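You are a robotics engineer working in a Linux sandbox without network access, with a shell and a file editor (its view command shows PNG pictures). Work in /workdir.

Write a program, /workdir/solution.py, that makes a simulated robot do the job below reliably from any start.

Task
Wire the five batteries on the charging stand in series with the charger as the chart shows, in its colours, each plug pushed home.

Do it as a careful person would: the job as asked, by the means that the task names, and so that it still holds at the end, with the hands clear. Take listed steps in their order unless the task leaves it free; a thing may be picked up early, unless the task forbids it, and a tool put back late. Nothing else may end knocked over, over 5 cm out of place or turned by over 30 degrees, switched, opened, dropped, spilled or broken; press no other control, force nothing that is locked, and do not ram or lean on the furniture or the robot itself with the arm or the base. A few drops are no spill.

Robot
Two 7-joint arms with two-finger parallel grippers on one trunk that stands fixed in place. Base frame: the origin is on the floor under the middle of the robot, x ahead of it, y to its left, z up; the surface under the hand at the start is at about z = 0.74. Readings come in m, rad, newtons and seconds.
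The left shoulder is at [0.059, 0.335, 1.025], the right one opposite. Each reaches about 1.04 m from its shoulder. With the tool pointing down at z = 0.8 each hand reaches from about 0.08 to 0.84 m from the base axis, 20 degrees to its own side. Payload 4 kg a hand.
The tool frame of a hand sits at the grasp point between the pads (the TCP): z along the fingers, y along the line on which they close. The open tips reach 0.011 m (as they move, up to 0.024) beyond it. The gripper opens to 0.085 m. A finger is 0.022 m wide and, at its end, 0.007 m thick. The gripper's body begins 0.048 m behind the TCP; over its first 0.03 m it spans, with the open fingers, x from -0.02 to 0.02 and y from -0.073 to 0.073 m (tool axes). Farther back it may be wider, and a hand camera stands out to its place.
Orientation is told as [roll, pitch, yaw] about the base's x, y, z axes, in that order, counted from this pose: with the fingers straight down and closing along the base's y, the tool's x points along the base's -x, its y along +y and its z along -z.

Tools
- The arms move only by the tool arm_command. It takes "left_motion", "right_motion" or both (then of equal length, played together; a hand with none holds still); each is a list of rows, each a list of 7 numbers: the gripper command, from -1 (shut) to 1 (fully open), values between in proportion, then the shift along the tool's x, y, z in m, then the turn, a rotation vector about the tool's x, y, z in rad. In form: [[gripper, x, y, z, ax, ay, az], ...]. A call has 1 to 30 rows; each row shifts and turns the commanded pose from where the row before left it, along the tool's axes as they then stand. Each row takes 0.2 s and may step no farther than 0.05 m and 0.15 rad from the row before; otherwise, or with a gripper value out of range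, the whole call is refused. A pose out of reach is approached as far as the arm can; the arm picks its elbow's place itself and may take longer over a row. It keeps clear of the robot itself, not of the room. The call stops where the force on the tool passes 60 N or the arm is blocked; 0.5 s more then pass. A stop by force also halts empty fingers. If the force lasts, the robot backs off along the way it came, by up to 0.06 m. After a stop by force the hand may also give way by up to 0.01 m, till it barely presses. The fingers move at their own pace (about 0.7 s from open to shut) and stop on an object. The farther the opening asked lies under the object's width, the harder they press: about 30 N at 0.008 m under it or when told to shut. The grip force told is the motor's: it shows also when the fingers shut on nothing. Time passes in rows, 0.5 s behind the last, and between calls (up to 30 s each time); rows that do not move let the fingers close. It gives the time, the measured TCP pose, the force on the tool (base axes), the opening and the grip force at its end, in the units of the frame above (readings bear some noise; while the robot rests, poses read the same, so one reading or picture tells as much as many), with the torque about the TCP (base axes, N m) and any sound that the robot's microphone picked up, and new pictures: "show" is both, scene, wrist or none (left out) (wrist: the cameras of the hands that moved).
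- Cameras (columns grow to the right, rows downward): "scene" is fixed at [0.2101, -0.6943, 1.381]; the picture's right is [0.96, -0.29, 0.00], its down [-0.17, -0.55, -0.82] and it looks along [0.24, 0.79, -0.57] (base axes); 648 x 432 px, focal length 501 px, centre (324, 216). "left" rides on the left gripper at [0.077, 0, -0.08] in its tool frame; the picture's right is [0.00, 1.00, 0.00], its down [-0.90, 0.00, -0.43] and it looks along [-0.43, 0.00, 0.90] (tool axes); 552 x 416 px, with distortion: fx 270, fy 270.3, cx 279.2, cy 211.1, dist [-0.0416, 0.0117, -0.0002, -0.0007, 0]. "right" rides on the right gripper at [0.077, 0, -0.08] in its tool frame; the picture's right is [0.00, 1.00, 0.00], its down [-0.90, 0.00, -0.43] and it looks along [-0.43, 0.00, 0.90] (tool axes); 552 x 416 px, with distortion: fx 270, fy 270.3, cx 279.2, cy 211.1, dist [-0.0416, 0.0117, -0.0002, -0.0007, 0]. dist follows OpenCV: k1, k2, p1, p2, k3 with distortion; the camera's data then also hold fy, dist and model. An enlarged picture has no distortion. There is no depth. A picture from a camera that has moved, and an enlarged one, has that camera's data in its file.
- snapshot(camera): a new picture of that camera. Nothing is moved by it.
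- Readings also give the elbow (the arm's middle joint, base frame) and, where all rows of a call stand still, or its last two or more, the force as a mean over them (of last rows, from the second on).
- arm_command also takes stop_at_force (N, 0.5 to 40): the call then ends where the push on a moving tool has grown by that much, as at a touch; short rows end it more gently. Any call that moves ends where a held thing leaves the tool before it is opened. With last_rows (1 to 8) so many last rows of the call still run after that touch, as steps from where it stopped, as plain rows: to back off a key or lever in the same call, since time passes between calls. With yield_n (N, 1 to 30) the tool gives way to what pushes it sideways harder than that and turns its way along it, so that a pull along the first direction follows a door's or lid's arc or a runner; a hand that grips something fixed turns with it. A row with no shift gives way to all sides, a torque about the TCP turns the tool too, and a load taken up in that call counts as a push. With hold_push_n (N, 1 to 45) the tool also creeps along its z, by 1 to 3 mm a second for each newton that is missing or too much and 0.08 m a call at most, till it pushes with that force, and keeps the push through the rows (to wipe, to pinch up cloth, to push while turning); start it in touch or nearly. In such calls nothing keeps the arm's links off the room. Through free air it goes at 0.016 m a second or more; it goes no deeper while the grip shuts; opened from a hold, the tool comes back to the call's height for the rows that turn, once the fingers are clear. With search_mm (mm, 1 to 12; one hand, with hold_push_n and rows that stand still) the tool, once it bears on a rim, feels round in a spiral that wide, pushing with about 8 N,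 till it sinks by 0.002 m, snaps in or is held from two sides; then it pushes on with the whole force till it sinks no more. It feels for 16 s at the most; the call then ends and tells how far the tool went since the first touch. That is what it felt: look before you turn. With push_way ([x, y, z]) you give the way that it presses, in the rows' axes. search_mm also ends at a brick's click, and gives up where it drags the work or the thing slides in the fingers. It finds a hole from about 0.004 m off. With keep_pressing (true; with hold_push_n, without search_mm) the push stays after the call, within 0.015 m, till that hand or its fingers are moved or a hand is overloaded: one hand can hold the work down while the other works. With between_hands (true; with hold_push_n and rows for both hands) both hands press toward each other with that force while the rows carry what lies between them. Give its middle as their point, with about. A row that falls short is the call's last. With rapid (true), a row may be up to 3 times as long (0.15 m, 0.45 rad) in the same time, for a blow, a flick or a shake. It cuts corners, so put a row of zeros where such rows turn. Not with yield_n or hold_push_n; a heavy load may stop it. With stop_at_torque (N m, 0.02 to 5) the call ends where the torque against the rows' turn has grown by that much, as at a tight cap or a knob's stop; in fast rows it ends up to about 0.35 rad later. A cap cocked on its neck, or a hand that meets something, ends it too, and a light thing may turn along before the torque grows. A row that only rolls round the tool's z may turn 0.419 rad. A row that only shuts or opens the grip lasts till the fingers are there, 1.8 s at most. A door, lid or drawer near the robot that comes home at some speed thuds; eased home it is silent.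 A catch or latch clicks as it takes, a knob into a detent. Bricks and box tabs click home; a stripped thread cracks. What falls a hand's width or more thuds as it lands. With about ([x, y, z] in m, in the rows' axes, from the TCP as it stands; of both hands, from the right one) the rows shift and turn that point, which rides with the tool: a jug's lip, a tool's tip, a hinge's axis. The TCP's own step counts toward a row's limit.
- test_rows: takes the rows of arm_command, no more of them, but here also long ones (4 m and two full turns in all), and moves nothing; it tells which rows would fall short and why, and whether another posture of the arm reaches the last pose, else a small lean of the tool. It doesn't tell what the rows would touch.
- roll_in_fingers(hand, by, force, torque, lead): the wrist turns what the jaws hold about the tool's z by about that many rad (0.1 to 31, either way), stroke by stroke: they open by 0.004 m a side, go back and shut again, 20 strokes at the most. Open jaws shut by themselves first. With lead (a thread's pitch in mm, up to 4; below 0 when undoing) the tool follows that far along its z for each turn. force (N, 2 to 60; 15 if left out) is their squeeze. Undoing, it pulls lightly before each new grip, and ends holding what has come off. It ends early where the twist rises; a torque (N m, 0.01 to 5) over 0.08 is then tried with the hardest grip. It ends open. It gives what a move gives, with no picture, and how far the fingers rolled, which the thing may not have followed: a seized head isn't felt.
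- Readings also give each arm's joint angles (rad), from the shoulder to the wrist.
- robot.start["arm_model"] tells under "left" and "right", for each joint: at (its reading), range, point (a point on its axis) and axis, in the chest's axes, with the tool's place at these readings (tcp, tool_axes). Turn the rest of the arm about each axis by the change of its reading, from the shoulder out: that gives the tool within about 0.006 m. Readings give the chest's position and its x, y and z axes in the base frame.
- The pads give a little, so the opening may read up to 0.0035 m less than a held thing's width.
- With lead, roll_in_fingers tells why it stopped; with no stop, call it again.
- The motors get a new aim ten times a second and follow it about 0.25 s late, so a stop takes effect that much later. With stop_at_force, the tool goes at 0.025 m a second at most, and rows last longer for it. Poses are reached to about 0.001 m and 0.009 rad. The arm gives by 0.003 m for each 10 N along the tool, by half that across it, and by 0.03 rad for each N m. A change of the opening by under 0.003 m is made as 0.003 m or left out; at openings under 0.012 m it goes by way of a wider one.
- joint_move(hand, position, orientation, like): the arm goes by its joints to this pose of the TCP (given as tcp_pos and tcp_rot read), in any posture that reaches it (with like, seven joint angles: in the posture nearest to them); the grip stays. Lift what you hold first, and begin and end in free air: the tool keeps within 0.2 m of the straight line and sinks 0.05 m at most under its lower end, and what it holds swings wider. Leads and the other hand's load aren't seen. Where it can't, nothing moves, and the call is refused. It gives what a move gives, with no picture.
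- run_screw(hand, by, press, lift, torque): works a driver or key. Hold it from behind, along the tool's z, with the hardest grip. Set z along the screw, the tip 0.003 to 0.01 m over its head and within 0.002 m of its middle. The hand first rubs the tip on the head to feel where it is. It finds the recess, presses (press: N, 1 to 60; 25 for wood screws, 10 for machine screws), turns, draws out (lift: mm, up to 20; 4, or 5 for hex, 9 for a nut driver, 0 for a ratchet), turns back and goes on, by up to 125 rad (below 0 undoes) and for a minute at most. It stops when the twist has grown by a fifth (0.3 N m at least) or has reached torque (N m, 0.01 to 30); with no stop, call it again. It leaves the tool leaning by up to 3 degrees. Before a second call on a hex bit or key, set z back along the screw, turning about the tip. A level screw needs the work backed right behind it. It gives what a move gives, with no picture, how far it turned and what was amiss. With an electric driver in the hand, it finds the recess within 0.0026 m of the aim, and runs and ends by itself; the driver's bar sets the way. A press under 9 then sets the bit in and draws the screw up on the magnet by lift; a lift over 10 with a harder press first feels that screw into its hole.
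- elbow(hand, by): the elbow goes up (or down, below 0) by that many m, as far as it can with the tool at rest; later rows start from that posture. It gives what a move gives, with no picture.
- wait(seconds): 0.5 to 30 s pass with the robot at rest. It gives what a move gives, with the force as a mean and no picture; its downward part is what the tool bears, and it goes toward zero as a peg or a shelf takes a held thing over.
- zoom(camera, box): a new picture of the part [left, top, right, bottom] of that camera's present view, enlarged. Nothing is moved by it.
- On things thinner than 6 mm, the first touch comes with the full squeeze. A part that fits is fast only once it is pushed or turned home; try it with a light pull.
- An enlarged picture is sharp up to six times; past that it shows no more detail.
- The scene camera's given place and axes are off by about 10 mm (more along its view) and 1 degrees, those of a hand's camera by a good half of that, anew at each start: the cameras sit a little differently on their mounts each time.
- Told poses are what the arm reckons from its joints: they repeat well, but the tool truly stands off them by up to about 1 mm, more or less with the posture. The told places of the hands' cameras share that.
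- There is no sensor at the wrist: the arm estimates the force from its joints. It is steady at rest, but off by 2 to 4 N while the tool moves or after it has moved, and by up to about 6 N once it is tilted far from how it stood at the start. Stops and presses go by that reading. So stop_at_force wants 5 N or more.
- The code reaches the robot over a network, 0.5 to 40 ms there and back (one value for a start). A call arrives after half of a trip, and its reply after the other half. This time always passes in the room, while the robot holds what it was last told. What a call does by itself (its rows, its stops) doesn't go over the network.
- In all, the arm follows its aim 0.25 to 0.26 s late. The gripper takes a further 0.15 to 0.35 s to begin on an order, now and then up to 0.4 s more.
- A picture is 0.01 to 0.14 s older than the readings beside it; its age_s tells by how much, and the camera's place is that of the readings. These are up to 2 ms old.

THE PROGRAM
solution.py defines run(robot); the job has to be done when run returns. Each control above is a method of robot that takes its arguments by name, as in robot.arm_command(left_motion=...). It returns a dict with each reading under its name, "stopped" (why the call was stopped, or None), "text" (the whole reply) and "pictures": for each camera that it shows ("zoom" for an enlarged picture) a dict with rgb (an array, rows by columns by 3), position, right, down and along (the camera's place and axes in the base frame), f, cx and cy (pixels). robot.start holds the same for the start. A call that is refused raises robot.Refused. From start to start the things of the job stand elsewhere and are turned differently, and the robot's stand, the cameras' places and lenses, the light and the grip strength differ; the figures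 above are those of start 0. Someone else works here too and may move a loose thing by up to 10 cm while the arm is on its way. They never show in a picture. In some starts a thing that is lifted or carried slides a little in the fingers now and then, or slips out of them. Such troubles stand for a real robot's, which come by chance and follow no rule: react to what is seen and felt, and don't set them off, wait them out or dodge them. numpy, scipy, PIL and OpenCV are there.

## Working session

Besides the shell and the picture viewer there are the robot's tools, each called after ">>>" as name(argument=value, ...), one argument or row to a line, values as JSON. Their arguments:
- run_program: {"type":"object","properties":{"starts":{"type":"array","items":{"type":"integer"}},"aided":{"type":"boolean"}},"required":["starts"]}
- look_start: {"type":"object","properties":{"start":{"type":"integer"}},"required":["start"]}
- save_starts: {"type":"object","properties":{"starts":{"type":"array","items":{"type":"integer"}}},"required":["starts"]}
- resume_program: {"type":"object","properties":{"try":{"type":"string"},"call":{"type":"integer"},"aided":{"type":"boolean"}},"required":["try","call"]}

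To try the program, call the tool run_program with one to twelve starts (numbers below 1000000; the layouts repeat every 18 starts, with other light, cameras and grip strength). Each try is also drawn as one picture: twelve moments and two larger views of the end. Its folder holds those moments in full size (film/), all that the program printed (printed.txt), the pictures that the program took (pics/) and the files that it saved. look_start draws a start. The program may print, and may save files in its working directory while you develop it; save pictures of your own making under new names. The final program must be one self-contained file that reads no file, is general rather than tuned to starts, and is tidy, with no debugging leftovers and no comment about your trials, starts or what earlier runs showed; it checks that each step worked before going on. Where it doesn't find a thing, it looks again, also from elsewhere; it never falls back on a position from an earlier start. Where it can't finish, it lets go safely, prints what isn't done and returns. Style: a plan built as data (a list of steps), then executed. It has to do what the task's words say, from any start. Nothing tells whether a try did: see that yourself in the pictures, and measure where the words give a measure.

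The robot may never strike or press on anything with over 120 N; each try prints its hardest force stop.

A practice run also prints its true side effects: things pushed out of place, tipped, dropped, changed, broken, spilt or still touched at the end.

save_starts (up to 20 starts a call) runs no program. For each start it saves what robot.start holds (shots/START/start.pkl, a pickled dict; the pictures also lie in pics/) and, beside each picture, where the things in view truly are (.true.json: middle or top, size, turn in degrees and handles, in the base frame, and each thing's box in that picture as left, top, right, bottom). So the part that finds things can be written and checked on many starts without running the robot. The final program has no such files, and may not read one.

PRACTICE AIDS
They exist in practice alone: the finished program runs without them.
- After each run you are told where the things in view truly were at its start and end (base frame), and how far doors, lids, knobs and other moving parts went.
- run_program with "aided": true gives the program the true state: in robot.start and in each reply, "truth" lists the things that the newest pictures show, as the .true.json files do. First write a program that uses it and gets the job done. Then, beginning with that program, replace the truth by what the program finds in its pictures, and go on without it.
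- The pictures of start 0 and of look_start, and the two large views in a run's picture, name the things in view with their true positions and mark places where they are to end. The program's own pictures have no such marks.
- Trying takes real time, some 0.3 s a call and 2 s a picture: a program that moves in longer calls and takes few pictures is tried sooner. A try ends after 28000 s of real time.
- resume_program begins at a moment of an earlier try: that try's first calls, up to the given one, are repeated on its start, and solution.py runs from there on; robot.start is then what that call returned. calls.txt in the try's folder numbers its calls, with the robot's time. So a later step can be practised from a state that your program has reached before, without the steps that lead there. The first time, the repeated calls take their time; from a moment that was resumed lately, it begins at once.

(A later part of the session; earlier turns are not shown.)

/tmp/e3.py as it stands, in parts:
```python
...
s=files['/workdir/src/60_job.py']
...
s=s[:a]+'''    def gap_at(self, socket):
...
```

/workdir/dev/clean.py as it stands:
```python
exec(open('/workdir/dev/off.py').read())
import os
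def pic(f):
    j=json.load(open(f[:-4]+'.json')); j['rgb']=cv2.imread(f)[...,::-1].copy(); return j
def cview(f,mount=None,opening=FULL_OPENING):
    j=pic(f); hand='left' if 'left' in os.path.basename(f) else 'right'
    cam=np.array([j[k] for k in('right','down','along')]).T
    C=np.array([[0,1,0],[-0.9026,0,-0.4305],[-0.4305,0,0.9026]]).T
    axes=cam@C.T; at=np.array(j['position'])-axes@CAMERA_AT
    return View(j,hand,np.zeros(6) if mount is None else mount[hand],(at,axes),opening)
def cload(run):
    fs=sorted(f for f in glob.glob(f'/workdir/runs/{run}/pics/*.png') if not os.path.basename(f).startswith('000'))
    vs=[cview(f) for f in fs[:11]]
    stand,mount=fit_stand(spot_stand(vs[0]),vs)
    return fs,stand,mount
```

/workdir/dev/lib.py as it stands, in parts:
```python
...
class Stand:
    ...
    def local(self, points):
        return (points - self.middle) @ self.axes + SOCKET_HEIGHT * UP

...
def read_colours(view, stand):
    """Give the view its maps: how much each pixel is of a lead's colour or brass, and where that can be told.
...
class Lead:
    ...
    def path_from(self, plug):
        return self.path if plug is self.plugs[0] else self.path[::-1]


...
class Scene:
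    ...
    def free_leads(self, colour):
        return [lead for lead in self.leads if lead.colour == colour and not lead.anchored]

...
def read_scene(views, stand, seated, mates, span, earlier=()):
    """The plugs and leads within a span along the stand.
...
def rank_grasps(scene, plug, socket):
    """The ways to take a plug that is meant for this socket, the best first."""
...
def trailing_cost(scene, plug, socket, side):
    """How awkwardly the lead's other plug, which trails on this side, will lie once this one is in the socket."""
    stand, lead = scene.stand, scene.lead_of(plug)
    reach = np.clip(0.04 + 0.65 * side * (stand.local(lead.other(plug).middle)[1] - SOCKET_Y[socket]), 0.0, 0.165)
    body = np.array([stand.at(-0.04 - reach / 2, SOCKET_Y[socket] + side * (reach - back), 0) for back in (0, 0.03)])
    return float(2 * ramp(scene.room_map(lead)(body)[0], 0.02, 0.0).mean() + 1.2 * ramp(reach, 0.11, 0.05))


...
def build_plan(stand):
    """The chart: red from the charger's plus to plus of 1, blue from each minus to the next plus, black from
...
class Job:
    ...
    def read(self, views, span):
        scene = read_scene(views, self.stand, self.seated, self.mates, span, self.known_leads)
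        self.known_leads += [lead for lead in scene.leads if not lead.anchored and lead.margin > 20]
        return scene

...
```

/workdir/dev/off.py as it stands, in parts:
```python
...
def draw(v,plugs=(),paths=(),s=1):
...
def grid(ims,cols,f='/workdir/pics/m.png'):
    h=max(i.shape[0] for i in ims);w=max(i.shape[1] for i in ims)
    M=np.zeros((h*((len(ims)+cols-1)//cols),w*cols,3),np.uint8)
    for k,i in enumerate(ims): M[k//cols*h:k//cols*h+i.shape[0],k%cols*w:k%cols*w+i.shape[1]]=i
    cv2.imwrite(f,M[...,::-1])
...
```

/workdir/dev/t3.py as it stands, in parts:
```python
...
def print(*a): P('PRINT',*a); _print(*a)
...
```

View /workdir/pics/m.png

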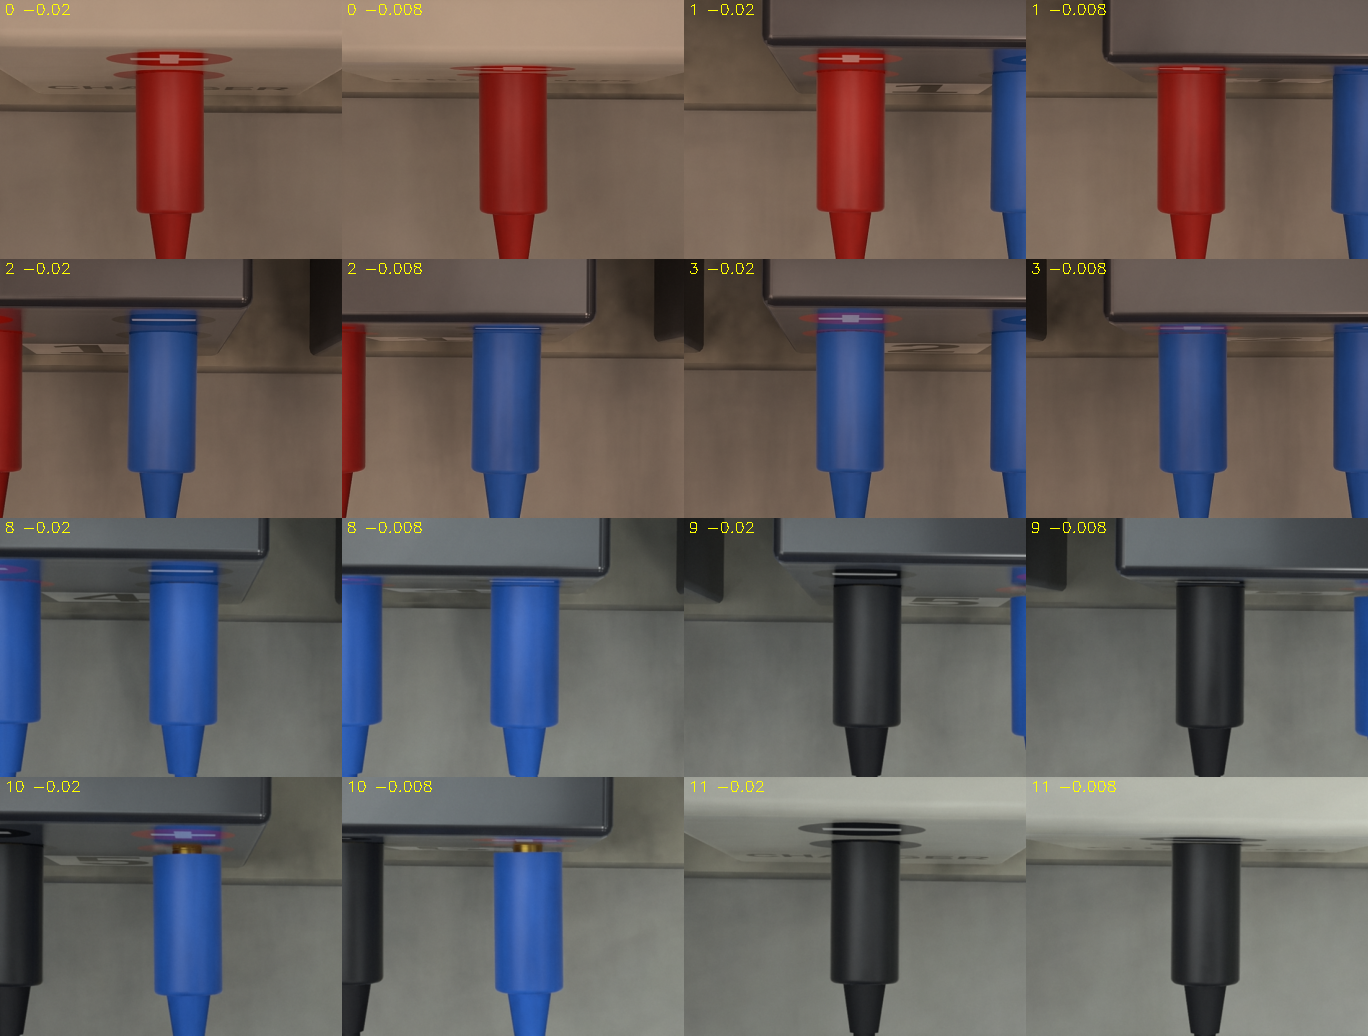

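```bash
cd /workdir; sed -n 140,470p src/40_leads.py
```

```text
def plug_scores(views, colour, fronts, ways, margin):
    """How well plugs at these places explain the views (1 at best)."""
    probes = plug_probes(margin)
    misfit, weight = 0.0, 0.0
    for view in views:
        ray = unit(fronts - view.position)
        across = np.cross(ways, ray)
        sine = np.maximum(np.linalg.norm(across, axis=1, keepdims=True), 0.35)
        along = probes[:, 0] + probes[:, 2] * abs((ways * ray).sum(1, keepdims=True)) / sine
        points = fronts[:, None] + along[..., None] * ways[:, None] + probes[:, 1, None] * unit(across)[:, None]
        own, brass, other, known = np.moveaxis(view.sample(view.maps[colour], points), -1, 0)
        hidden = 1 - 0.6 * other
        misfit = misfit + (probes[:, 5] * abs(own - probes[:, 3] * known * hidden)
                           + probes[:, 6] * abs(brass - probes[:, 4] * known * hidden) * known).sum(1)
        weight = weight + ((probes[:, 5] + probes[:, 6]) * known).sum(1)
    prior = 0.1 * probes[:, 5:].sum()
    return 1 - (2 * misfit + prior) / (weight + prior)


def climb(score, start, spread, rounds=7, count=250):
    """The best parameters near the start, found by sampling ever closer to the best ones so far."""
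    random = np.random.default_rng(0)
    mean, root, best, best_score = np.array(start, float), np.diag(spread), None, -np.inf
    for _ in range(rounds):
        trials = mean + random.standard_normal((count, len(mean))) @ root.T
        trials[0] = mean
        scores = score(trials)
        elite = trials[np.argsort(-scores)[:count // 8]]
        if scores.max() > best_score:
            best, best_score = elite[0], float(scores.max())
        root = np.linalg.cholesky((elite - mean).T @ (elite - mean) / len(elite) + np.diag(np.square(spread)) * 1e-4)
        mean = elite.mean(0)
    return best, best_score


def resting_penalty(stand, fronts, ways):
    """Plugs cannot lie in the table, and they mostly lie flat on it."""
    rises = np.stack([fronts[:, 2], fronts[:, 2] - BARREL_LENGTH * ways[:, 2]]) - stand.table - BARREL_RADIUS
    return (np.maximum(-rises - 0.001, 0) * 30 + np.minimum(abs(rises), 0.004) * 2).sum(0)


def refine_plug(views, stand, plug):
    """The plug's best fit near this place. One that is nearly level on the table is taken to lie flat."""
    def score(trials):
        ways = heading(trials[:, 3], trials[:, 4])
        fronts = trials[:, :3] + ways * BARREL_LENGTH / 2
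        return plug_scores(views, plug.colour, fronts, ways, 0.0018) - resting_penalty(stand, fronts, ways)

    best, value = climb(score, [*plug.middle, plug.yaw, plug.pitch], [0.002, 0.002, 0.002, 0.1, 0.1])
    flat = -0.075 < best[4] < 0.06 and best[2] < stand.table + BARREL_RADIUS + 0.002
    way = heading(best[3], 0.0 if flat else best[4] + 0.02)
    return Plug(plug.colour, best[:3] + way * BARREL_LENGTH / 2, way, value)


def plug_seeds(views, stand, colour, span):
    """Places where the views agree on a patch of this colour as thick as a barrel, and those with a brass pin."""
    grain = 0.002
    inward, left = np.meshgrid(np.arange(-0.37, -0.002, grain), np.arange(span[0], span[1], grain), indexing="ij")
    plane = stand.at(0, 0, 0) + np.stack([inward, left, 0 * left], -1) @ stand.axes.T
    heights = np.r_[np.arange(0.007, 0.03, 0.005), np.arange(0.034, 0.10, 0.007)]
    disc = cv2.getStructuringElement(cv2.MORPH_ELLIPSE, (7, 7)).astype(np.float32)
    barrels, pins = [], []
    for height in heights:
        own, brass, other, known = sample_maps(views, colour, plane + height * UP)
        hidden = np.clip(1.3 * other + own, 0, 0.85)
        agreed = np.minimum((np.maximum(own, hidden) + 1 - known).min(0), np.sort(own, axis=0)[-2])
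        barrels.append(cv2.filter2D(agreed, -1, disc / disc.sum()) - height)
        near = cv2.dilate(np.sort(own, axis=0)[-2], np.ones((15, 15), np.uint8))
        pins.append(cv2.blur(np.sort(brass, axis=0)[-2], (3, 3)) * near - height)

    def peaks(volume, least, count):
        found = np.argwhere((volume == ndimage.maximum_filter(volume, (5, 7, 7))) & (volume > least))
        return [plane[i, j] + heights[k] * UP for k, i, j in sorted(found, key=lambda p: -volume[tuple(p)])[:count]]

    return peaks(np.array(barrels), 0.5, 30), peaks(np.array(pins), 0.2, 12)


def credit(views, plug):
    """How far the plug can be believed: 0 unless its barrel shows its colour and its pin is brass or hidden."""
    def along(start, end):
        return sample_maps(views, plug.colour, plug.front + np.linspace(start, end, 6)[None, :, None] * plug.way)

    own, _, _, known = along(0.003 - BARREL_LENGTH, -0.003)
    barrel = own.sum() / max(known.sum(), 1)
    own, brass, other, known = along(0.007, PIN_LENGTH - 0.002)
    pin = ((brass + 0.25 * (other + own * (plug.colour != "black"))).sum() + 0.5) / (np.maximum(known, brass).sum() + 2)
    return plug.score + barrel if plug.score > 0.4 and barrel > 0.35 and pin > 0.2 else 0.0


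def gap_between(a, b):
    """The least distance between two sets of points."""
    return float(np.linalg.norm(a[:, None] - b[None], axis=2).min())


def plug_line(plug, ahead=-0.003):
    """Points on the plug's axis, from near the barrel's back to this far ahead of its front."""
    return plug.front + np.arange(0.004 - BARREL_LENGTH, ahead, 0.004)[:, None] * plug.way


def apart(plugs, known=()):
    """The plugs without those that take up the room of a known or an earlier one."""
    kept = []
    for plug in plugs:
        if all(gap_between(plug_line(plug), plug_line(other)) > 0.010 for other in [*known, *kept]):
            kept.append(plug)
    return kept


def find_plugs(views, stand, colour, span, known):
    """The loose plugs of this colour within a span along the stand, besides those known."""
    yaws, pitches, shares = box_corners(np.arange(0, 2 * np.pi, 0.175), [0, 0.4, -0.4, -0.8, -1.2],
                                        np.linspace(0, 1, 7)).T
    ways, found = heading(yaws, pitches), []
    barrels, pins = plug_seeds(views, stand, colour, span)
    seeds = [(seed, 0.005 + 0.018 * shares) for seed in barrels] + [(seed, -0.004 - 0.011 * shares) for seed in pins]
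    for seed, slides in seeds:
        sure = [plug for plug in [*known, *found] if plug.score > 0.7]
        if any(gap_between(plug_line(plug, PIN_LENGTH), seed[None]) < 0.005 for plug in sure):
            continue
        fronts = seed + ways * slides[:, None]
        scores = plug_scores(views, colour, fronts, ways, 0.0025) - resting_penalty(stand, fronts, ways)
        if scores.max() > 0.15:
            found.append(refine_plug(views, stand, Plug(colour, fronts[scores.argmax()], ways[scores.argmax()])))
    return apart(sorted((plug for plug in found if credit(views, plug)), key=lambda plug: -plug.score), known)


CABLE_STRIDE = 0.005
DOUBLING_COST = 0.6


def doubled(offsets):
    """Whether points of cables so far apart would be seen as one."""
    return np.square(offsets) @ [1.0, 1.0, 0.25] < 0.004 ** 2


def cable_misfit(views, stand, colour, points):
    """How little the views speak for a cable of this colour at the points (0 at best)."""
    own, _, other, known = sample_maps(views, colour, points)
    missing = np.clip(known - 1.15 * own - 0.75 * other, 0, 1)
    seen = known.sum(0)
    local = stand.local(points)
    in_stand = (local[..., 0] > 0) & (local[..., 2] < STAND_HEIGHT) & (abs(local[..., 1]) < 0.32)
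    sunk = np.maximum(-local[..., 2], 0) * np.where(local[..., 0] > -0.28, 300, 10)
    unseen = np.clip(2.5 - seen, 0, 2) * (0.12 + 2 * abs(local[..., 2]))
    return (missing.max(0) + missing.sum(0) / np.maximum(seen, 1)) / 2 + unseen + sunk + 2 * in_stand


def spread_out(points, ways, costs):
    """The indices of a search's states, the cheapest first, without doubles and with those in a crowd put back."""
    def cells(index, size, turns):
        return np.c_[points[index] / size, ways[index] * turns].round().astype(np.int64) @ 499 ** np.arange(6)

    order = np.argsort(costs)[:len(costs) * 2 // 3 + 1]
    order = order[np.sort(np.unique(cells(order, [0.003, 0.002, 0.003], 3), return_index=True)[1])]
    coarse = cells(order, 0.015, 0.8)
    grouped = np.argsort(coarse, kind="stable")
    crowd = np.arange(len(order)) - np.searchsorted(coarse[grouped], coarse[grouped])
    return order[grouped][np.argsort(costs[order[grouped]] + 0.12 * crowd)]


def trace_cable(views, stand, plug, ends, width=350):
    """Follow the cable from a plug by a beam search; gives the cost and path to each of the other plugs."""
    angles = np.r_[0, np.arange(6) * np.pi / 3, (np.arange(8) + 0.5) * np.pi / 4, 0, np.pi]
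    bends = np.r_[0, [0.16] * 6, [0.36] * 8, 0.55, 0.55]
    paths, ways, costs = plug.tail[None, None], -plug.way[None], np.zeros(1)
    best = {end: (np.inf, None) for end in ends}
    for length in np.arange(CABLE_STRIDE, CABLE_LENGTH * 1.05, CABLE_STRIDE):
        level = unit(np.cross(ways, UP + [0.01, 0.0, 0.0]))
        sideways = np.cos(angles)[:, None] * level[:, None] + np.sin(angles)[:, None] * np.cross(level, ways)[:, None]
        ways = np.cos(bends)[:, None] * ways[:, None] + np.sin(bends)[:, None] * sideways
        points = paths[:, -1:] + CABLE_STRIDE * ways
        misfits = cable_misfit(views, stand, plug.colour, points)
        costs = costs[:, None] + misfits + 0.9 * bends ** 2 + 0.15 * ways[..., 2] ** 2
        points, ways, costs = points.reshape(-1, 3), ways.reshape(-1, 3), costs.ravel()
        to_go = np.min([np.linalg.norm(points - end.tail, axis=1) for end in ends], axis=0)
        keep = spread_out(points, ways, costs + np.maximum(to_go + length - CABLE_LENGTH, 0) / 0.004)[:width]
        points, ways, paths = points[keep], ways[keep], paths[keep // len(bends)]
        costs = costs[keep] + DOUBLING_COST * doubled(paths[:, :-4] - points[:, None]).any(1)
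        paths = np.concatenate([paths, points[:, None]], axis=1)
        for end in ends if length > CABLE_LENGTH * 0.9 else ():
            short = np.linalg.norm(points - end.tail, axis=1)
            total = (costs + short / 0.004 + np.minimum(short / 0.008, 6) ** 2 + 4 * (1 - ways @ end.way)
                     + ((length - CABLE_LENGTH) / 0.008) ** 2)
            if total.min() < best[end][0]:
                best[end] = float(total.min()), paths[total.argmin()]
    return best


UNJOINED_COST = {"red": 90.0, "blue": 45.0, "black": 90.0}    # high where a colour has only one lead


def pairings(plugs):
    """All ways to join some of the plugs in pairs; of two seated plugs none is joined to the other."""
    if len(plugs) < 2:
        yield []
        return
    first, rest = plugs[0], plugs[1:]
    yield from pairings(rest)
    for other in rest:
        if first.socket is None or other.socket is None:
            for pairs in pairings([plug for plug in rest if plug is not other]):
                yield [(first, other)] + pairs


def join_plugs(views, stand, plugs, earlier):
    """The leads that best explain these plugs of one colour, each with its margin over any other pairing.

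    Two plugs that lie where the two ends of one lead lay earlier are likely to be that lead.
    """
    plugs = sorted(plugs, key=lambda plug: -plug.score)[:9]
    if len(plugs) < 2:
        return []
    traces = {plug: trace_cable(views, stand, plug, [end for end in plugs if end is not plug]) for plug in plugs}

    def cost(a, b):
        low, high = sorted([traces[a][b][0], traces[b][a][0]])
        unmoved = any(all(min(np.linalg.norm(p.middle - q.middle) for q in lead.plugs) < 0.008 for p in (a, b))
                      for lead in earlier)
        doubt = sum(40 * max(0.7 - p.score, 0.0) - 15 * (p.socket is not None) for p in (a, b))
        return low + 0.3 * min(high - low, 15) + doubt - 20 * unmoved - UNJOINED_COST[a.colour]

    costs = {pair: cost(*pair) for pair in itertools.combinations(plugs, 2)}
    paths = {(a, b): traces[a][b][1] if traces[a][b][0] < traces[b][a][0] else traces[b][a][1][::-1] for a, b in costs}
    shared = {(p, q): DOUBLING_COST * doubled(paths[p][:, None] - paths[q]).any(1).sum()
              for p, q in itertools.permutations(costs, 2)}

    def total(pairs):
        return sum(costs[pair] for pair in pairs) + sum(shared[two] for two in itertools.combinations(pairs, 2))

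    best, *others = sorted(pairings(plugs), key=total)
    margins = [total(next(pairs for pairs in others if pair not in pairs)) - total(best) for pair in best]
    return [Lead(pair[0].colour, pair, paths[pair], margin) for pair, margin in zip(best, margins)]


@dataclass
class Scene:
    """What one survey showed."""
    stand: Stand
    views: list
    plugs: list
    leads: list

    def lead_of(self, plug):
        return next((lead for lead in self.leads if plug in lead.plugs), None)

    def in_socket(self, index):
        return next((plug for plug in self.plugs if plug.socket == index), None)

    def free_leads(self, colour):
        return [lead for lead in self.leads if lead.colour == colour and not lead.anchored]

    def obstacles(self, without):
        """All that lies around but this plug, as balls: their middles, radii and how hard they are to push aside."""
        balls = [np.zeros((0, 5))]
        parts = [(-0.037, -0.029, 0.0038, 1.5), (-0.023, -0.005, BARREL_RADIUS, 3.0), (0.002, 0.016, PIN_RADIUS, 1.5)]
        for plug, (start, end, radius, hardness) in itertools.product(self.plugs, parts):
            if plug is not without:
                line = plug.front + np.arange(start, end + 0.001, 0.003)[:, None] * plug.way
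                balls.append(np.c_[line, np.tile([radius, hardness], (len(line), 1))])
        for lead in self.leads:
            path = lead.path_from(without)[4:] if without in lead.plugs else lead.path
            line = np.vstack([path, (path[1:] + path[:-1]) / 2])
            balls.append(np.c_[line, np.tile([CABLE_RADIUS, 1.0], (len(line), 1))])
        return np.vstack(balls)

    def loops(self, without):
        """Points on the cables of all plugged-in leads but this one."""
        paths = [lead.path for lead in self.leads if lead.anchored and lead is not without]
        return np.vstack([np.zeros((0, 3)), *paths])

    def covered_to(self, plug):
        """How far along its cable a plug's lead last passes under a plugged-in one: 0 at the plug, None if nowhere."""
        lead = self.lead_of(plug)
        body = plug.front + np.arange(PIN_LENGTH, -0.036, -0.005)[:, None] * plug.way
        cable = lead.path_from(plug)[:None if lead.anchored else len(lead.path) // 2]
        lengths = np.r_[np.zeros(len(body)), CABLE_STRIDE * np.arange(len(cable))]
        offsets = self.loops(lead)[None] - np.vstack([body, cable])[:, None]
        near = np.linalg.norm(offsets[..., :2], axis=2) < np.where(lengths > 0, 0.005, 0.012)[:, None]
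        under = (near & (offsets[..., 2] > 0.006)).any(1)
        return float(lengths[under].max()) if under.any() else None

    def room_map(self, lead):
        """A function that tells for points how far they are, seen from above, from the stand and the loops of
        other plugged-in leads, and how far from any other lead."""
        def cells(points):
            places = (self.stand.local(points)[..., :2] + [0.5, 0.7]) / 0.002
            return np.clip(places, 0, [299, 699]).round().astype(np.int32)

        loops, clutter = np.ones((2, 700, 300), np.uint8)
        cv2.fillConvexPoly(loops, cv2.convexHull(cells(stand_solid(self.stand))), 0)
        for other in self.leads:
            if other is not lead:
                line = cells(np.vstack([other.plugs[0].front, other.path, other.plugs[1].front]))
                cv2.polylines(clutter, [line], False, 0)
                if other.anchored:
                    cv2.fillPoly(loops, [line], 0)
        for plug in self.plugs:
            if lead is None or plug not in lead.plugs or plug.socket is not None:
                line = cells(np.array([plug.front + PIN_LENGTH * plug.way, plug.tail]))
                cv2.polylines(clutter if plug.socket is None else loops, [line], False, 0, 5)
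        maps = 0.002 * np.array([cv2.distanceTransform(m, cv2.DIST_L2, 5) for m in (loops, np.minimum(loops, clutter))])
        return lambda points: maps[:, cells(points)[..., 1], cells(points)[..., 0]]


def read_scene(views, stand, seated, mates, span, earlier=()):
    """The plugs and leads within a span along the stand.

    `seated` gives the colour in each filled socket, `mates` the socket that each one is wired to.
    """
    home = {k: Plug(colour, stand.socket(k), stand.inward, 1.0, k) for k, colour in seated.items()
            if any(span[0] < SOCKET_Y[j] < span[1] for j in (k, mates[k]))}
    loose, leads = [], []
    for colour in COLOURS:
        found = find_plugs(views, stand, colour, span, list(home.values()))
        loose += found
        singles = [plug for k, plug in home.items() if plug.colour == colour and mates[k] not in home]
        leads += join_plugs(views, stand, singles + found, earlier)
    loose.sort(key=lambda plug: -credit(views, plug) - any(plug in lead.plugs for lead in leads))
    plugs = apart(loose) + list(home.values())
    leads = [lead for lead in leads if all(plug in plugs for plug in lead.plugs)]
    for a, b in [(home[k], home[mates[k]]) for k in home if k < mates[k] and mates[k] in home]:
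        leads.append(Lead(a.colour, (a, b), trace_cable(views, stand, a, [b])[b][1]))
    return Scene(stand, views, plugs, leads)


def socket_gap(view, stand, colour, socket):
    """How much of a plug's pin shows before the socket, seen from above: 0 if it is home, None if there is no plug."""
    out, across = np.arange(-0.004, 0.054, 0.0005), np.arange(-0.004, 0.0041, 0.001)
    points = stand.socket(socket) - out[:, None, None] * stand.inward + across[:, None] * stand.left
    own, brass, other, known = np.moveaxis(view.sample(view.maps[colour], points), -1, 0)
```

```bash
cd /workdir; cat dev/log.py; cat dev/t2.py; cat dev/t3.py; cat dev/inj.py; cat dev/chk.sh
```

```text
# ---- dev logging
import pickle, time
np.set_printoptions(precision=4,suppress=True,linewidth=170)
LOG=[]; TAG=['']
_view=Rig.view
def view(self,hand,box=None):
    pic=self.robot.snapshot(camera=hand)["pictures"][hand]
    v=View(pic,hand,self.mount_error[hand],self.pose(hand),self.opening(hand))
    v.n=len(LOG)
    LOG.append(dict(tag=TAG[0],args=(pic,hand,self.mount_error[hand].copy(),self.pose(hand),self.opening(hand)),box=box,time=self.reading['time']))
    return v
Rig.view=view
import traceback
def _f(p): return '%s%s(%.3f,%.3f,%.3f y%d p%d s%.2f)'%(p.colour[:3],'',*p.front,np.degrees(p.yaw),np.degrees(p.pitch),p.score) if p.socket is None else '@%d'%p.socket
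EX={'scenes':[],'held':[],'gaps':[],'joints':[]}; JOB=[None]; LINES=[]; NCALL=[0]
def P(*a):
    LINES.append('[%4.0fs c%d v%d] '%(JOB[0].rig.reading['time'],NCALL[0],len(LOG))+' '.join(map(str,a)))
_print=print
def print(*a): P('PRINT',*a); _print(*a)
def wrapf(owner,name,before=None,after=None):
    f=owner[name] if isinstance(owner,dict) else getattr(owner,name)
    def g(*a,**k):
        if before: before(*a,**k)
        t=time.process_time(); r=f(*a,**k)
        if after: after(r,time.process_time()-t,*a,**k)
        return r
    owner.__setitem__(name,g) if isinstance(owner,dict) else setattr(owner,name,g)
G=globals()
def _scene(r,t,views,stand,seated,mates,span,earlier=()):
    EX['scenes'].append(dict(views=[v.n for v in views],seated=dict(seated),span=span,mates=mates,earlier=[[(p.colour,p.front,p.way) for p in l.plugs] for l in earlier]))
    P('scene%d'%(len(EX['scenes'])-1),'%.1fs'%t,' | '.join(_f(l.plugs[0])+'-'+_f(l.plugs[1])+' m%.0f'%l.margin for l in r.leads if any(p.socket is None for p in l.plugs)),'LONE',[_f(p) for p in r.plugs if not r.lead_of(p)])
wrapf(G,'read_scene',after=_scene)
wrapf(G,'share_out',after=lambda r,t,plan,sc:P('plan',[(s.colour,s.sockets,round(s.near,2)) for s in plan]))
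wrapf(G,'find_stand',after=lambda r,t,rig:(EX.update(stand=(r.middle,r.yaw,r.plus),mount=rig.mount_error),P('stand',r.middle,round(r.yaw,4))))
wrapf(G,'socket_gap',after=lambda r,t,v,stand,c,k:(EX['gaps'].append(([v.n],c,k)),P('gap',k,c,r if r is None else round(r*1e3,1))))
def _choice(r,t,s,step,sc):
    if r is None: return P('CHOICE none')
    p,k,g=r; cov=sc.covered_to(p)
    if isinstance(g,Tug): P('TUG %.1fs'%t,_f(p),'->',k,g.hand,'cov',cov,'pinch',g.pose[0],'pull',g.pull,'yaw %.2f cost %.2f'%(outward_yaw(g.hand,g.pose[1]),g.cost))
    else: P('MOVE %.1fs'%t,_f(p),'->',k,g.hand,'cov',cov,'tilt %.2f back %.3f w %.3f sh %.4f rev %d dir %d cost %.2f'%(g.tilt,g.back,g.width,g.shift,g.reverse,g.direct,g.cost),'' if g.draw is None else 'DRAW %s'%g.draw[:2])
wrapf(Job,'choose',after=_choice)
wrapf(Job,'spot_again',after=lambda r,t,s,p:P('again',np.round((r.front-p.front)*1e3,1),'%.2f %.2f'%(r.yaw-p.yaw,r.score)))
wrapf(Job,'insert',after=lambda r,t,*a:P('inserted snap',r))
wrapf(Job,'press_home',after=lambda r,t,s,k,g:P('PRESSED',k))
wrapf(Job,'lay_down',after=lambda r,t,*a:P('LAID'))
def _mv(r,t,s,h,*poses,**k):
    off=poses and not s.is_at(h,poses[-1])
    EX['joints'].append((NCALL[0],h,s.reading[h+'_joint angles'],s.reading[h+'_elbow'],s.pose(h),strain(h,s.pose(h))))
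    if k.get('pressing') or not r or off or s.heard or k.get('width')==0 or 'hold_push_n' in k:
        P('  mv' if k.get('pressing') or k.get('width')==0 else '  ODD',h[0],'err',np.round((s.pose(h)[0]-(poses[-1][0] if poses else s.aim[h][0]))*1e3,1),'F',s.force(h),'op',s.opening(h),'gf',s.reading[h+'_grasp_force'],(s.reading['stopped'] or '')[:70],s.heard,s.reading[h+'_joint angles'] if off and not k.get('pressing') else '')
    if 'search_mm' in k: P('SEARCH',s.reading['text'][:400].replace('\n',' / '))
wrapf(Rig,'move',after=_mv)
class Count:
    def __init__(s,r): s._r=r; s.start=r.start; s.Refused=r.Refused
    def __getattr__(s,n):
        f=getattr(s._r,n)
        def g(*a,**k):
            NCALL[0]+=1
            if n=='joint_move': P('JOINTMOVE',k['hand'],JOB[0].rig.reading[k['hand']+'_joint angles'])
            return f(*a,**k)
        return g
_init=Job.__init__
def _i(s,r): JOB[0]=s; _init(s,r)
Job.__init__=_i
MAIN=[run]
def run(robot):
    t=time.time()
    try: MAIN[0](Count(robot))
    except Exception: P(traceback.format_exc()); _print(traceback.format_exc()[-600:])
    finally:
        P('real',round(time.time()-t)); _print('real',round(time.time()-t))
        open('log.txt','w').write('\n'.join(LINES)+'\n'); pickle.dump((LOG,EX),open('log.pkl','wb'))
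import traceback
def _f(p): return '%s%s(%.3f,%.3f,%.3f y%d p%d s%.2f)'%(p.colour[:3],'',*p.front,np.degrees(p.yaw),np.degrees(p.pitch),p.score) if p.socket is None else '@%d'%p.socket
EX={'scenes':[],'held':[],'gaps':[],'joints':[]}; JOB=[None]; LINES=[]; NCALL=[0]
def P(*a):
    LINES.append('[%4.0fs c%d v%d] '%(JOB[0].rig.reading['time'],NCALL[0],len(LOG))+' '.join(map(str,a)))
_print=print
def print(*a): P('PRINT',*a); _print(*a)
def wrapf(owner,name,before=None,after=None):
    f=owner[name] if isinstance(owner,dict) else getattr(owner,name)
    def g(*a,**k):
        if before: before(*a,**k)
        t=time.process_time(); r=f(*a,**k)
        if after: after(r,time.process_time()-t,*a,**k)
        return r
    owner.__setitem__(name,g) if isinstance(owner,dict) else setattr(owner,name,g)
G=globals()
def _scene(r,t,views,stand,seated,mates,span,earlier=()):
    EX['scenes'].append(dict(views=[v.n for v in views],seated=dict(seated),span=span,mates=mates,earlier=[[(p.colour,p.front,p.way) for p in l.plugs] for l in earlier]))
    P('scene%d'%(len(EX['scenes'])-1),'%.1fs'%t,' | '.join(_f(l.plugs[0])+'-'+_f(l.plugs[1])+' m%.0f'%l.margin for l in r.leads if any(p.socket is None for p in l.plugs)),'LONE',[_f(p) for p in r.plugs if not r.lead_of(p)])
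wrapf(G,'read_scene',after=_scene)
wrapf(G,'share_out',after=lambda r,t,plan,sc:P('plan',[(s.colour,s.sockets,round(s.near,2)) for s in plan]))
wrapf(G,'find_stand',after=lambda r,t,rig:(EX.update(stand=(r.middle,r.yaw,r.plus),mount=rig.mount_error),P('stand',r.middle,round(r.yaw,4))))
wrapf(G,'socket_gap',after=lambda r,t,v,stand,c,k:(EX['gaps'].append(([v.n],c,k)),P('gap',k,c,r if r is None else round(r*1e3,1))))
def _choice(r,t,s,step,sc):
    if r is None: return P('CHOICE none')
    p,k,g=r; cov=sc.covered_to(p)
    if isinstance(g,Tug): P('TUG %.1fs'%t,_f(p),'->',k,g.hand,'cov',cov,'pinch',g.pose[0],'pull',g.pull,'yaw %.2f cost %.2f'%(outward_yaw(g.hand,g.pose[1]),g.cost))
    else: P('MOVE %.1fs'%t,_f(p),'->',k,g.hand,'cov',cov,'tilt %.2f back %.3f w %.3f sh %.4f rev %d dir %d cost %.2f'%(g.tilt,g.back,g.width,g.shift,g.reverse,g.direct,g.cost),'' if g.draw is None else 'DRAW %s'%g.draw[:2])
wrapf(Job,'choose',after=_choice)
wrapf(Job,'spot_again',after=lambda r,t,s,p:P('again',np.round((r.front-p.front)*1e3,1),'%.2f %.2f'%(r.yaw-p.yaw,r.score)))
wrapf(Job,'insert',after=lambda r,t,*a:P('inserted snap',r))
wrapf(Job,'press_home',after=lambda r,t,s,k,g:P('PRESSED',k))
wrapf(Job,'lay_down',after=lambda r,t,*a:P('LAID'))
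def _mv(r,t,s,h,*poses,**k):
    off=poses and not s.is_at(h,poses[-1])
    EX['joints'].append((NCALL[0],h,s.reading[h+'_joint angles'],s.reading[h+'_elbow'],s.pose(h),strain(h,s.pose(h))))
    if k.get('pressing') or not r or off or s.heard or k.get('width')==0 or 'hold_push_n' in k:
        P('  mv' if k.get('pressing') or k.get('width')==0 else '  ODD',h[0],'err',np.round((s.pose(h)[0]-(poses[-1][0] if poses else s.aim[h][0]))*1e3,1),'F',s.force(h),'op',s.opening(h),'gf',s.reading[h+'_grasp_force'],(s.reading['stopped'] or '')[:70],s.heard,s.reading[h+'_joint angles'] if off and not k.get('pressing') else '')
    if 'search_mm' in k: P('SEARCH',s.reading['text'][:400].replace('\n',' / '))
wrapf(Rig,'move',after=_mv)
class Count:
    def __init__(s,r): s._r=r; s.start=r.start; s.Refused=r.Refused
    def __getattr__(s,n):
        f=getattr(s._r,n)
        def g(*a,**k):
            NCALL[0]+=1
            if n=='joint_move': P('JOINTMOVE',k['hand'],JOB[0].rig.reading[k['hand']+'_joint angles'])
            return f(*a,**k)
        return g
_init=Job.__init__
def _i(s,r): JOB[0]=s; _init(s,r)
Job.__init__=_i
MAIN=[run]
def run(robot):
    t=time.time()
    try: MAIN[0](Count(robot))
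    except Exception: P(traceback.format_exc()); _print(traceback.format_exc()[-600:])
    finally:
        P('real',round(time.time()-t)); _print('real',round(time.time()-t))
        open('log.txt','w').write('\n'.join(LINES)+'\n'); pickle.dump((LOG,EX),open('log.pkl','wb'))
# ---- fault injection
FR=np.random.default_rng(int(time.time()*1e3)%2**31)
_take,_insert,_push,_carry=Job.take,Job.insert,Job.push,Job.carry
FLAG={}
def take(s,plug,grasp):
    if FR.random()<0.06:
        P('PRINT inject moved'); plug=Plug(plug.colour,plug.front+heading(FR.uniform(0,6.28))*FR.uniform(0.006,0.04),plug.way,plug.score)
    held=_take(s,plug,grasp)
    if FR.random()<0.25:
        d=FR.uniform(-1,1,3)*[0.005,0,0.003]; a=FR.uniform(-0.12,0.12)
        P('PRINT inject slide',d,round(a,3))
        c=held.front-0.017*held.way; R=turn([0,a,0]); held=Plug(held.colour,c+d+R@(held.front-c),R@held.way,held.score)
    return held
def insert(s,held,socket):
    u=FR.random(); FLAG.clear()
    if u<0.07: FLAG['slip']=1
    elif u<0.13: FLAG['soft']=1; s.stiff.add(socket)
    elif u<0.19: FLAG['pop']=1
    return _insert(s,held,socket)
def carry(s,pose):
    if FLAG.pop('slip',0):
        P('PRINT inject slip'); rig,h=s.rig,s.hand; at,ax=rig.aim[h]; f=FR.uniform(0,0.8)
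        rig.move(h,(np.r_[(at+f*(pose[0]-at))[:2]-[0.02*f,0],at[2]],ax),step=0.02); rig.move(h,width=0.026); rig.move(h,width=0.0)
    return _carry(s,pose)
def push(s,held,hole,force,idle):
    if FLAG.pop('soft',0): P('PRINT inject soft'); s.rig.move(s.hand,s.rig.pose(s.hand),pressing=True); return False
    r=_push(s,held,hole,force,idle)
    if FLAG.pop('pop',0):
        d=FR.choice([0.012,0.04]); P('PRINT inject pop',d); at,ax=s.rig.aim[s.hand]; s.rig.move(s.hand,(at-d*s.stand.inward,ax),step=0.005)
    return r
Job.take,Job.insert,Job.push,Job.carry=take,insert,push,carry
# ---- line coverage
import sys
COV=set()
def _line(code,n):
    if code.co_filename.endswith('solution.py'): COV.add(n)
    return sys.monitoring.DISABLE
sys.monitoring.use_tool_id(1,'cov'); sys.monitoring.register_callback(1,sys.monitoring.events.LINE,_line); sys.monitoring.set_events(1,sys.monitoring.events.LINE)
EX['cov']=COV
# ---- fault injection
FR=np.random.default_rng(int(time.time()*1e3)%2**31)
_take,_insert,_push,_carry=Job.take,Job.insert,Job.push,Job.carry
FLAG={}
def take(s,plug,grasp):
    if FR.random()<0.06:
        P('PRINT inject moved'); plug=Plug(plug.colour,plug.front+heading(FR.uniform(0,6.28))*FR.uniform(0.006,0.04),plug.way,plug.score)
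    held=_take(s,plug,grasp)
    if FR.random()<0.25:
        d=FR.uniform(-1,1,3)*[0.005,0,0.003]; a=FR.uniform(-0.12,0.12)
        P('PRINT inject slide',d,round(a,3))
        c=held.front-0.017*held.way; R=turn([0,a,0]); held=Plug(held.colour,c+d+R@(held.front-c),R@held.way,held.score)
    return held
def insert(s,held,socket):
    u=FR.random(); FLAG.clear()
    if u<0.07: FLAG['slip']=1
    elif u<0.13: FLAG['soft']=1; s.stiff.add(socket)
    elif u<0.19: FLAG['pop']=1
    return _insert(s,held,socket)
def carry(s,pose):
    if FLAG.pop('slip',0):
        P('PRINT inject slip'); rig,h=s.rig,s.hand; at,ax=rig.aim[h]; f=FR.uniform(0,0.8)
        rig.move(h,(np.r_[(at+f*(pose[0]-at))[:2]-[0.02*f,0],at[2]],ax),step=0.02); rig.move(h,width=0.026); rig.move(h,width=0.0)
    return _carry(s,pose)
def push(s,held,hole,force,idle):
    if FLAG.pop('soft',0): P('PRINT inject soft'); s.rig.move(s.hand,s.rig.pose(s.hand),pressing=True); return False
    r=_push(s,held,hole,force,idle)
    if FLAG.pop('pop',0):
        d=FR.choice([0.012,0.04]); P('PRINT inject pop',d); at,ax=s.rig.aim[s.hand]; s.rig.move(s.hand,(at-d*s.stand.inward,ax),step=0.005)
    return r
Job.take,Job.insert,Job.push,Job.carry=take,insert,push,carry
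#!/bin/bash
# usage chk.sh RUN  -> unusual lines
for d in /workdir/runs/$1_start*; do echo "== $(basename $d) tugs $(grep -c TUG $d/log.txt) search $(grep -c SEARCH $d/log.txt) $(tail -1 $d/log.txt)"; grep "ODD\|PRINT\|PRESSED\|LAID\|JOINTMOVE\|none\|snap False\| gap \|Trace\|pop\|thud" $d/log.txt | grep -v " gap .* 0.0$\|All twelve" | cut -c1-${2:-150}; done
```

```bash
cd /workdir; cat > dev/o19.py <<'EOF'
import glob,re,pickle,numpy as np
SOCKET_Y=np.array([0.2805] + [0.088 * (2 - k) + s for k in range(5) for s in (0.018, -0.018)] + [-0.2805])
M={0:1,2:3,4:6,5:7,8:10,9:11}; M.update({v:k for k,v in list(M.items())})
rows=[]
for d in sorted(glob.glob('runs/01[4-8]_start*')):
    try: T=open(d+'/log.txt').read().split('\n')
    except: continue
    sy=None; seated=set(); last=None; scene=''; cur=None
    for l in T:
        m=re.search(r'stand \[\s*(\S+)\s+(\S+)',l)
        if m and sy is None: sy=float(m.group(2)); sx=float(m.group(1))
        if ' scene' in l: scene=l
        m=re.search(r'(MOVE|TUG) \S+ (\w+\(.*?\)) -> (\d+)',l)
        if m:
            last=(m.group(2),int(m.group(3)),scene)
            if cur is not None and M[cur['k']]==last[1]: cur['n']+=1; cur.setdefault('second',last[0])
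        if 'inserted snap' in l:
            p,k,sc=last; seated.add(k)
            if M[k] not in seated:
                pair=[x for x in sc.split('LONE')[0].split(' | ') if p in x][0]
                ps=re.findall(r'\w\w\w\(.*?\)',pair); o=[q for q in ps if q!=p][0]
                oy=float(o.split(',')[1]); ox=float(o.split('(')[1].split(',')[0]); side=1 if SOCKET_Y[M[k]]>SOCKET_Y[k] else -1
                cur=dict(run=d[5:],k=k,off=side*(oy-sy-SOCKET_Y[k]),dx=ox-sx,n=0); rows.append(cur)
rows.sort(key=lambda r:r['off'])
import collections
for lo,hi in zip([-1,-0.06,-0.03,0,0.02,0.04,0.06,0.1,0.15,0.25],[-0.06,-0.03,0,0.02,0.04,0.06,0.1,0.15,0.25,1]):
    R=[r for r in rows if lo<=r['off']<hi]; print(lo,hi,len(R),sorted(collections.Counter(r['n'] for r in R).items()))
for r in rows:
    if r['n']>1 or r['off']<0.0: print(r['run'],r['k'],'%.3f %.3f'%(r['off'],r['dx']),r['n'],r.get('second'))
EOF
python3 dev/o19.py
cat > dev/o20.py <<'EOF'
exec(open('/workdir/dev/clean.py').read())
fs,stand,mount=cload('022_start5044')
vs=[read_colours(cview(f'/workdir/runs/022_start5044/pics/{n}_right.png',mount),stand) for n in (224,226,228)]
plan=build_plan(stand); mates={k:o for s in plan for k,o in itertools.permutations(s.sockets)}
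sc=read_scene(vs,stand,{k:'blue' for k in range(2,8)},mates,(-0.5,0.1))
lead=sc.free_leads('blue')[0]
plugs = sorted(lead.plugs, key=lambda plug: -stand.local(lead.path_from(plug)[14])[1])
for plug,socket,side in zip(plugs,(8,10),(-1,1)):
    g=rank_grasps(sc,plug,socket)
    print(plug.middle,socket,'trail',trailing_cost(sc,plug,socket,side),plug.pitch,[ (x.hand,round(x.cost,2),x.direct) for x in g[:2]])
grid([draw(v,sc.plugs,[l.path for l in sc.leads]) for v in vs],2)
EOF
python3 dev/o20.py
```

```text
-1 -0.06 1 [(1, 1)]
-0.06 -0.03 1 [(4, 1)]
-0.03 0 4 [(2, 2), (3, 1), (4, 1)]
0 0.02 1 [(4, 1)]
0.02 0.04 7 [(1, 2), (2, 3), (4, 1), (7, 1)]
0.04 0.06 8 [(1, 4), (2, 1), (3, 1), (9, 1), (13, 1)]
0.06 0.1 33 [(1, 24), (2, 6), (3, 1), (4, 1), (6, 1)]
0.1 0.15 63 [(1, 43), (2, 12), (3, 2), (4, 2), (5, 1), (6, 2), (8, 1)]
0.15 0.25 58 [(1, 53), (2, 4), (3, 1)]
0.25 1 4 [(1, 4)]
016_start20 10 -0.136 -0.134 1 blu(0.472,-0.403,0.746 y-93 p0 s0.86)
016_start4 10 -0.044 -0.117 4 blu(0.503,-0.207,0.747 y-41 p-5 s0.72)
017_start11 9 -0.018 -0.134 3 bla(0.570,-0.165,0.746 y22 p0 s0.78)
017_start18 2 -0.016 -0.168 4 blu(0.516,0.250,0.747 y51 p0 s0.75)
016_start21 9 -0.014 -0.123 2 bla(0.571,-0.105,0.746 y31 p0 s0.86)
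018_start29 9 -0.013 -0.134 2 bla(0.571,-0.161,0.746 y26 p0 s0.85)
016_start19 7 0.018 -0.078 4 blu(0.568,-0.096,0.747 y-1 p0 s0.70)
017_start31 7 0.024 -0.067 4 blu(0.615,-0.007,0.746 y-4 p-6 s0.79)
017_start30 5 0.028 -0.116 7 blu(0.518,-0.130,0.747 y-2 p0 s0.65)
018_start48 5 0.029 -0.117 2 blu(0.517,-0.133,0.747 y-3 p0 s0.65)
016_start4 9 0.031 -0.107 2 bla(0.512,-0.196,0.747 y-27 p0 s0.82)
017_start11 7 0.033 -0.057 2 blu(0.568,-0.028,0.746 y6 p0 s0.70)
017_start16 7 0.040 -0.098 3 blu(0.605,-0.041,0.747 y30 p0 s0.71)
018_start32 7 0.048 -0.092 13 blu(0.609,0.050,0.747 y25 p0 s0.80)
017_start14 7 0.048 -0.092 2 blu(0.612,0.054,0.747 y27 p0 s0.79)
017_start7 7 0.058 -0.128 9 blu(0.462,0.032,0.748 y53 p0 s0.74)
016_start4 7 0.066 -0.154 2 blu(0.430,0.094,0.747 y67 p-3 s0.80)
017_start17 11 0.083 -0.123 6 bla(0.444,-0.222,0.747 y60 p0 s0.71)
017_start8 11 0.088 -0.154 2 bla(0.556,-0.164,0.747 y75 p0 s0.73)
016_start19 0 0.088 -0.157 3 red(0.450,0.095,0.747 y-78 p0 s0.75)
017_start10 0 0.092 -0.186 2 red(0.464,0.098,0.747 y-93 p0 s0.79)
016_start5 11 0.095 -0.144 2 bla(0.511,-0.262,0.747 y73 p0 s0.69)
016_start6 11 0.097 -0.157 2 bla(0.498,-0.214,0.746 y79 p0 s0.70)
017_start18 0 0.099 -0.110 2 red(0.453,0.202,0.747 y-57 p0 s0.76)
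017_start31 11 0.100 -0.183 4 bla(0.467,-0.163,0.747 y91 p0 s0.77)
017_start16 11 0.102 -0.164 2 bla(0.482,-0.216,0.746 y85 p0 s0.72)
017_start14 11 0.104 -0.169 2 bla(0.481,-0.119,0.748 y84 p4 s0.57)
017_start30 0 0.109 -0.137 8 red(0.407,0.048,0.747 y-75 p0 s0.78)
017_start9 11 0.110 -0.127 5 bla(0.415,-0.168,0.746 y72 p0 s0.69)
017_start30 11 0.110 -0.099 4 bla(0.442,-0.268,0.747 y62 p0 s0.68)
018_start48 11 0.110 -0.102 2 bla(0.439,-0.271,0.746 y62 p0 s0.66)
016_start20 0 0.115 -0.156 3 red(0.434,0.045,0.747 y-85 p0 s0.86)
017_start8 0 0.115 -0.088 2 red(0.603,0.147,0.747 y-55 p-4 s0.81)
016_start21 0 0.117 -0.072 2 red(0.518,0.199,0.746 y-48 p0 s0.79)
017_start11 0 0.119 -0.091 2 red(0.500,0.146,0.746 y-57 p0 s0.73)
017_start7 0 0.120 -0.061 4 red(0.479,0.147,0.746 y-45 p0 s0.68)
016_start5 0 0.121 -0.140 2 red(0.503,0.041,0.748 y-76 p0 s0.74)
017_start16 0 0.121 -0.079 2 red(0.562,0.093,0.746 y-58 p0 s0.70)
017_start15 0 0.124 -0.107 2 red(0.435,0.091,0.747 y-63 p0 s0.75)
018_start22 11 0.124 -0.084 3 bla(0.449,-0.115,0.746 y58 p0 s0.71)
018_start32 11 0.128 -0.129 2 bla(0.506,-0.104,0.747 y77 p0 s0.72)
017_start14 0 0.128 -0.046 2 red(0.586,0.198,0.747 y-42 p0 s0.79)
016_start6 0 0.132 -0.095 2 red(0.552,0.083,0.746 y-57 p0 s0.67)
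017_start9 0 0.136 -0.132 6 red(0.406,0.132,0.747 y-76 p0 s0.79)
017_start17 0 0.138 -0.089 6 red(0.453,0.080,0.747 y-57 p0 s0.64)
016_start4 0 0.156 -0.158 2 red(0.381,0.166,0.747 y-87 p0 s0.68)
017_start10 11 0.160 -0.145 2 bla(0.493,-0.182,0.747 y83 p0 s0.67)
018_start28 11 0.163 -0.151 2 bla(0.479,-0.176,0.746 y90 p0 s0.63)
017_start15 11 0.171 -0.177 3 bla(0.363,-0.175,0.746 y96 p0 s0.79)
018_start33 11 0.222 -0.152 2 bla(0.392,-0.179,0.748 y85 p0 s0.68)
[ 0.4089 -0.1989  0.7476] 8 trail 0.0 0.0 [('left', np.float64(2.28), True), ('right', np.float64(2.32), True)]
[ 0.4035 -0.242   0.747 ] 10 trail 1.2 0.0 [('left', np.float64(0.06), True), ('left', np.float64(0.16), True)]
```

```bash
cd /workdir; cat > dev/o21.py <<'EOF'
import sys,glob,cv2,numpy as np
ims=[]
for run in sys.argv[1:]:
    fs=sorted(glob.glob(f'/workdir/runs/{run}/pics/*.png'),key=lambda f:int(f.split('/')[-1].split('_')[0]))
    fs=[f for f in fs if 'zoom' not in f][-24:]
    for f in (fs[2],fs[10],fs[15],fs[21]):
        im=cv2.imread(f)[130:,60:500]; im=cv2.resize(im,(340,221),interpolation=cv2.INTER_AREA); cv2.putText(im,run[9:],(4,14),0,.5,(0,255,255),1); ims.append(im)
M=np.vstack([np.hstack(ims[i:i+4]) for i in range(0,len(ims),4)]); cv2.imwrite('/workdir/pics/m.png',M)
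EOF
python3 dev/o21.py 022_start1008 022_start3026 022_start9080 022_start11098
```

```text
(no output)
```

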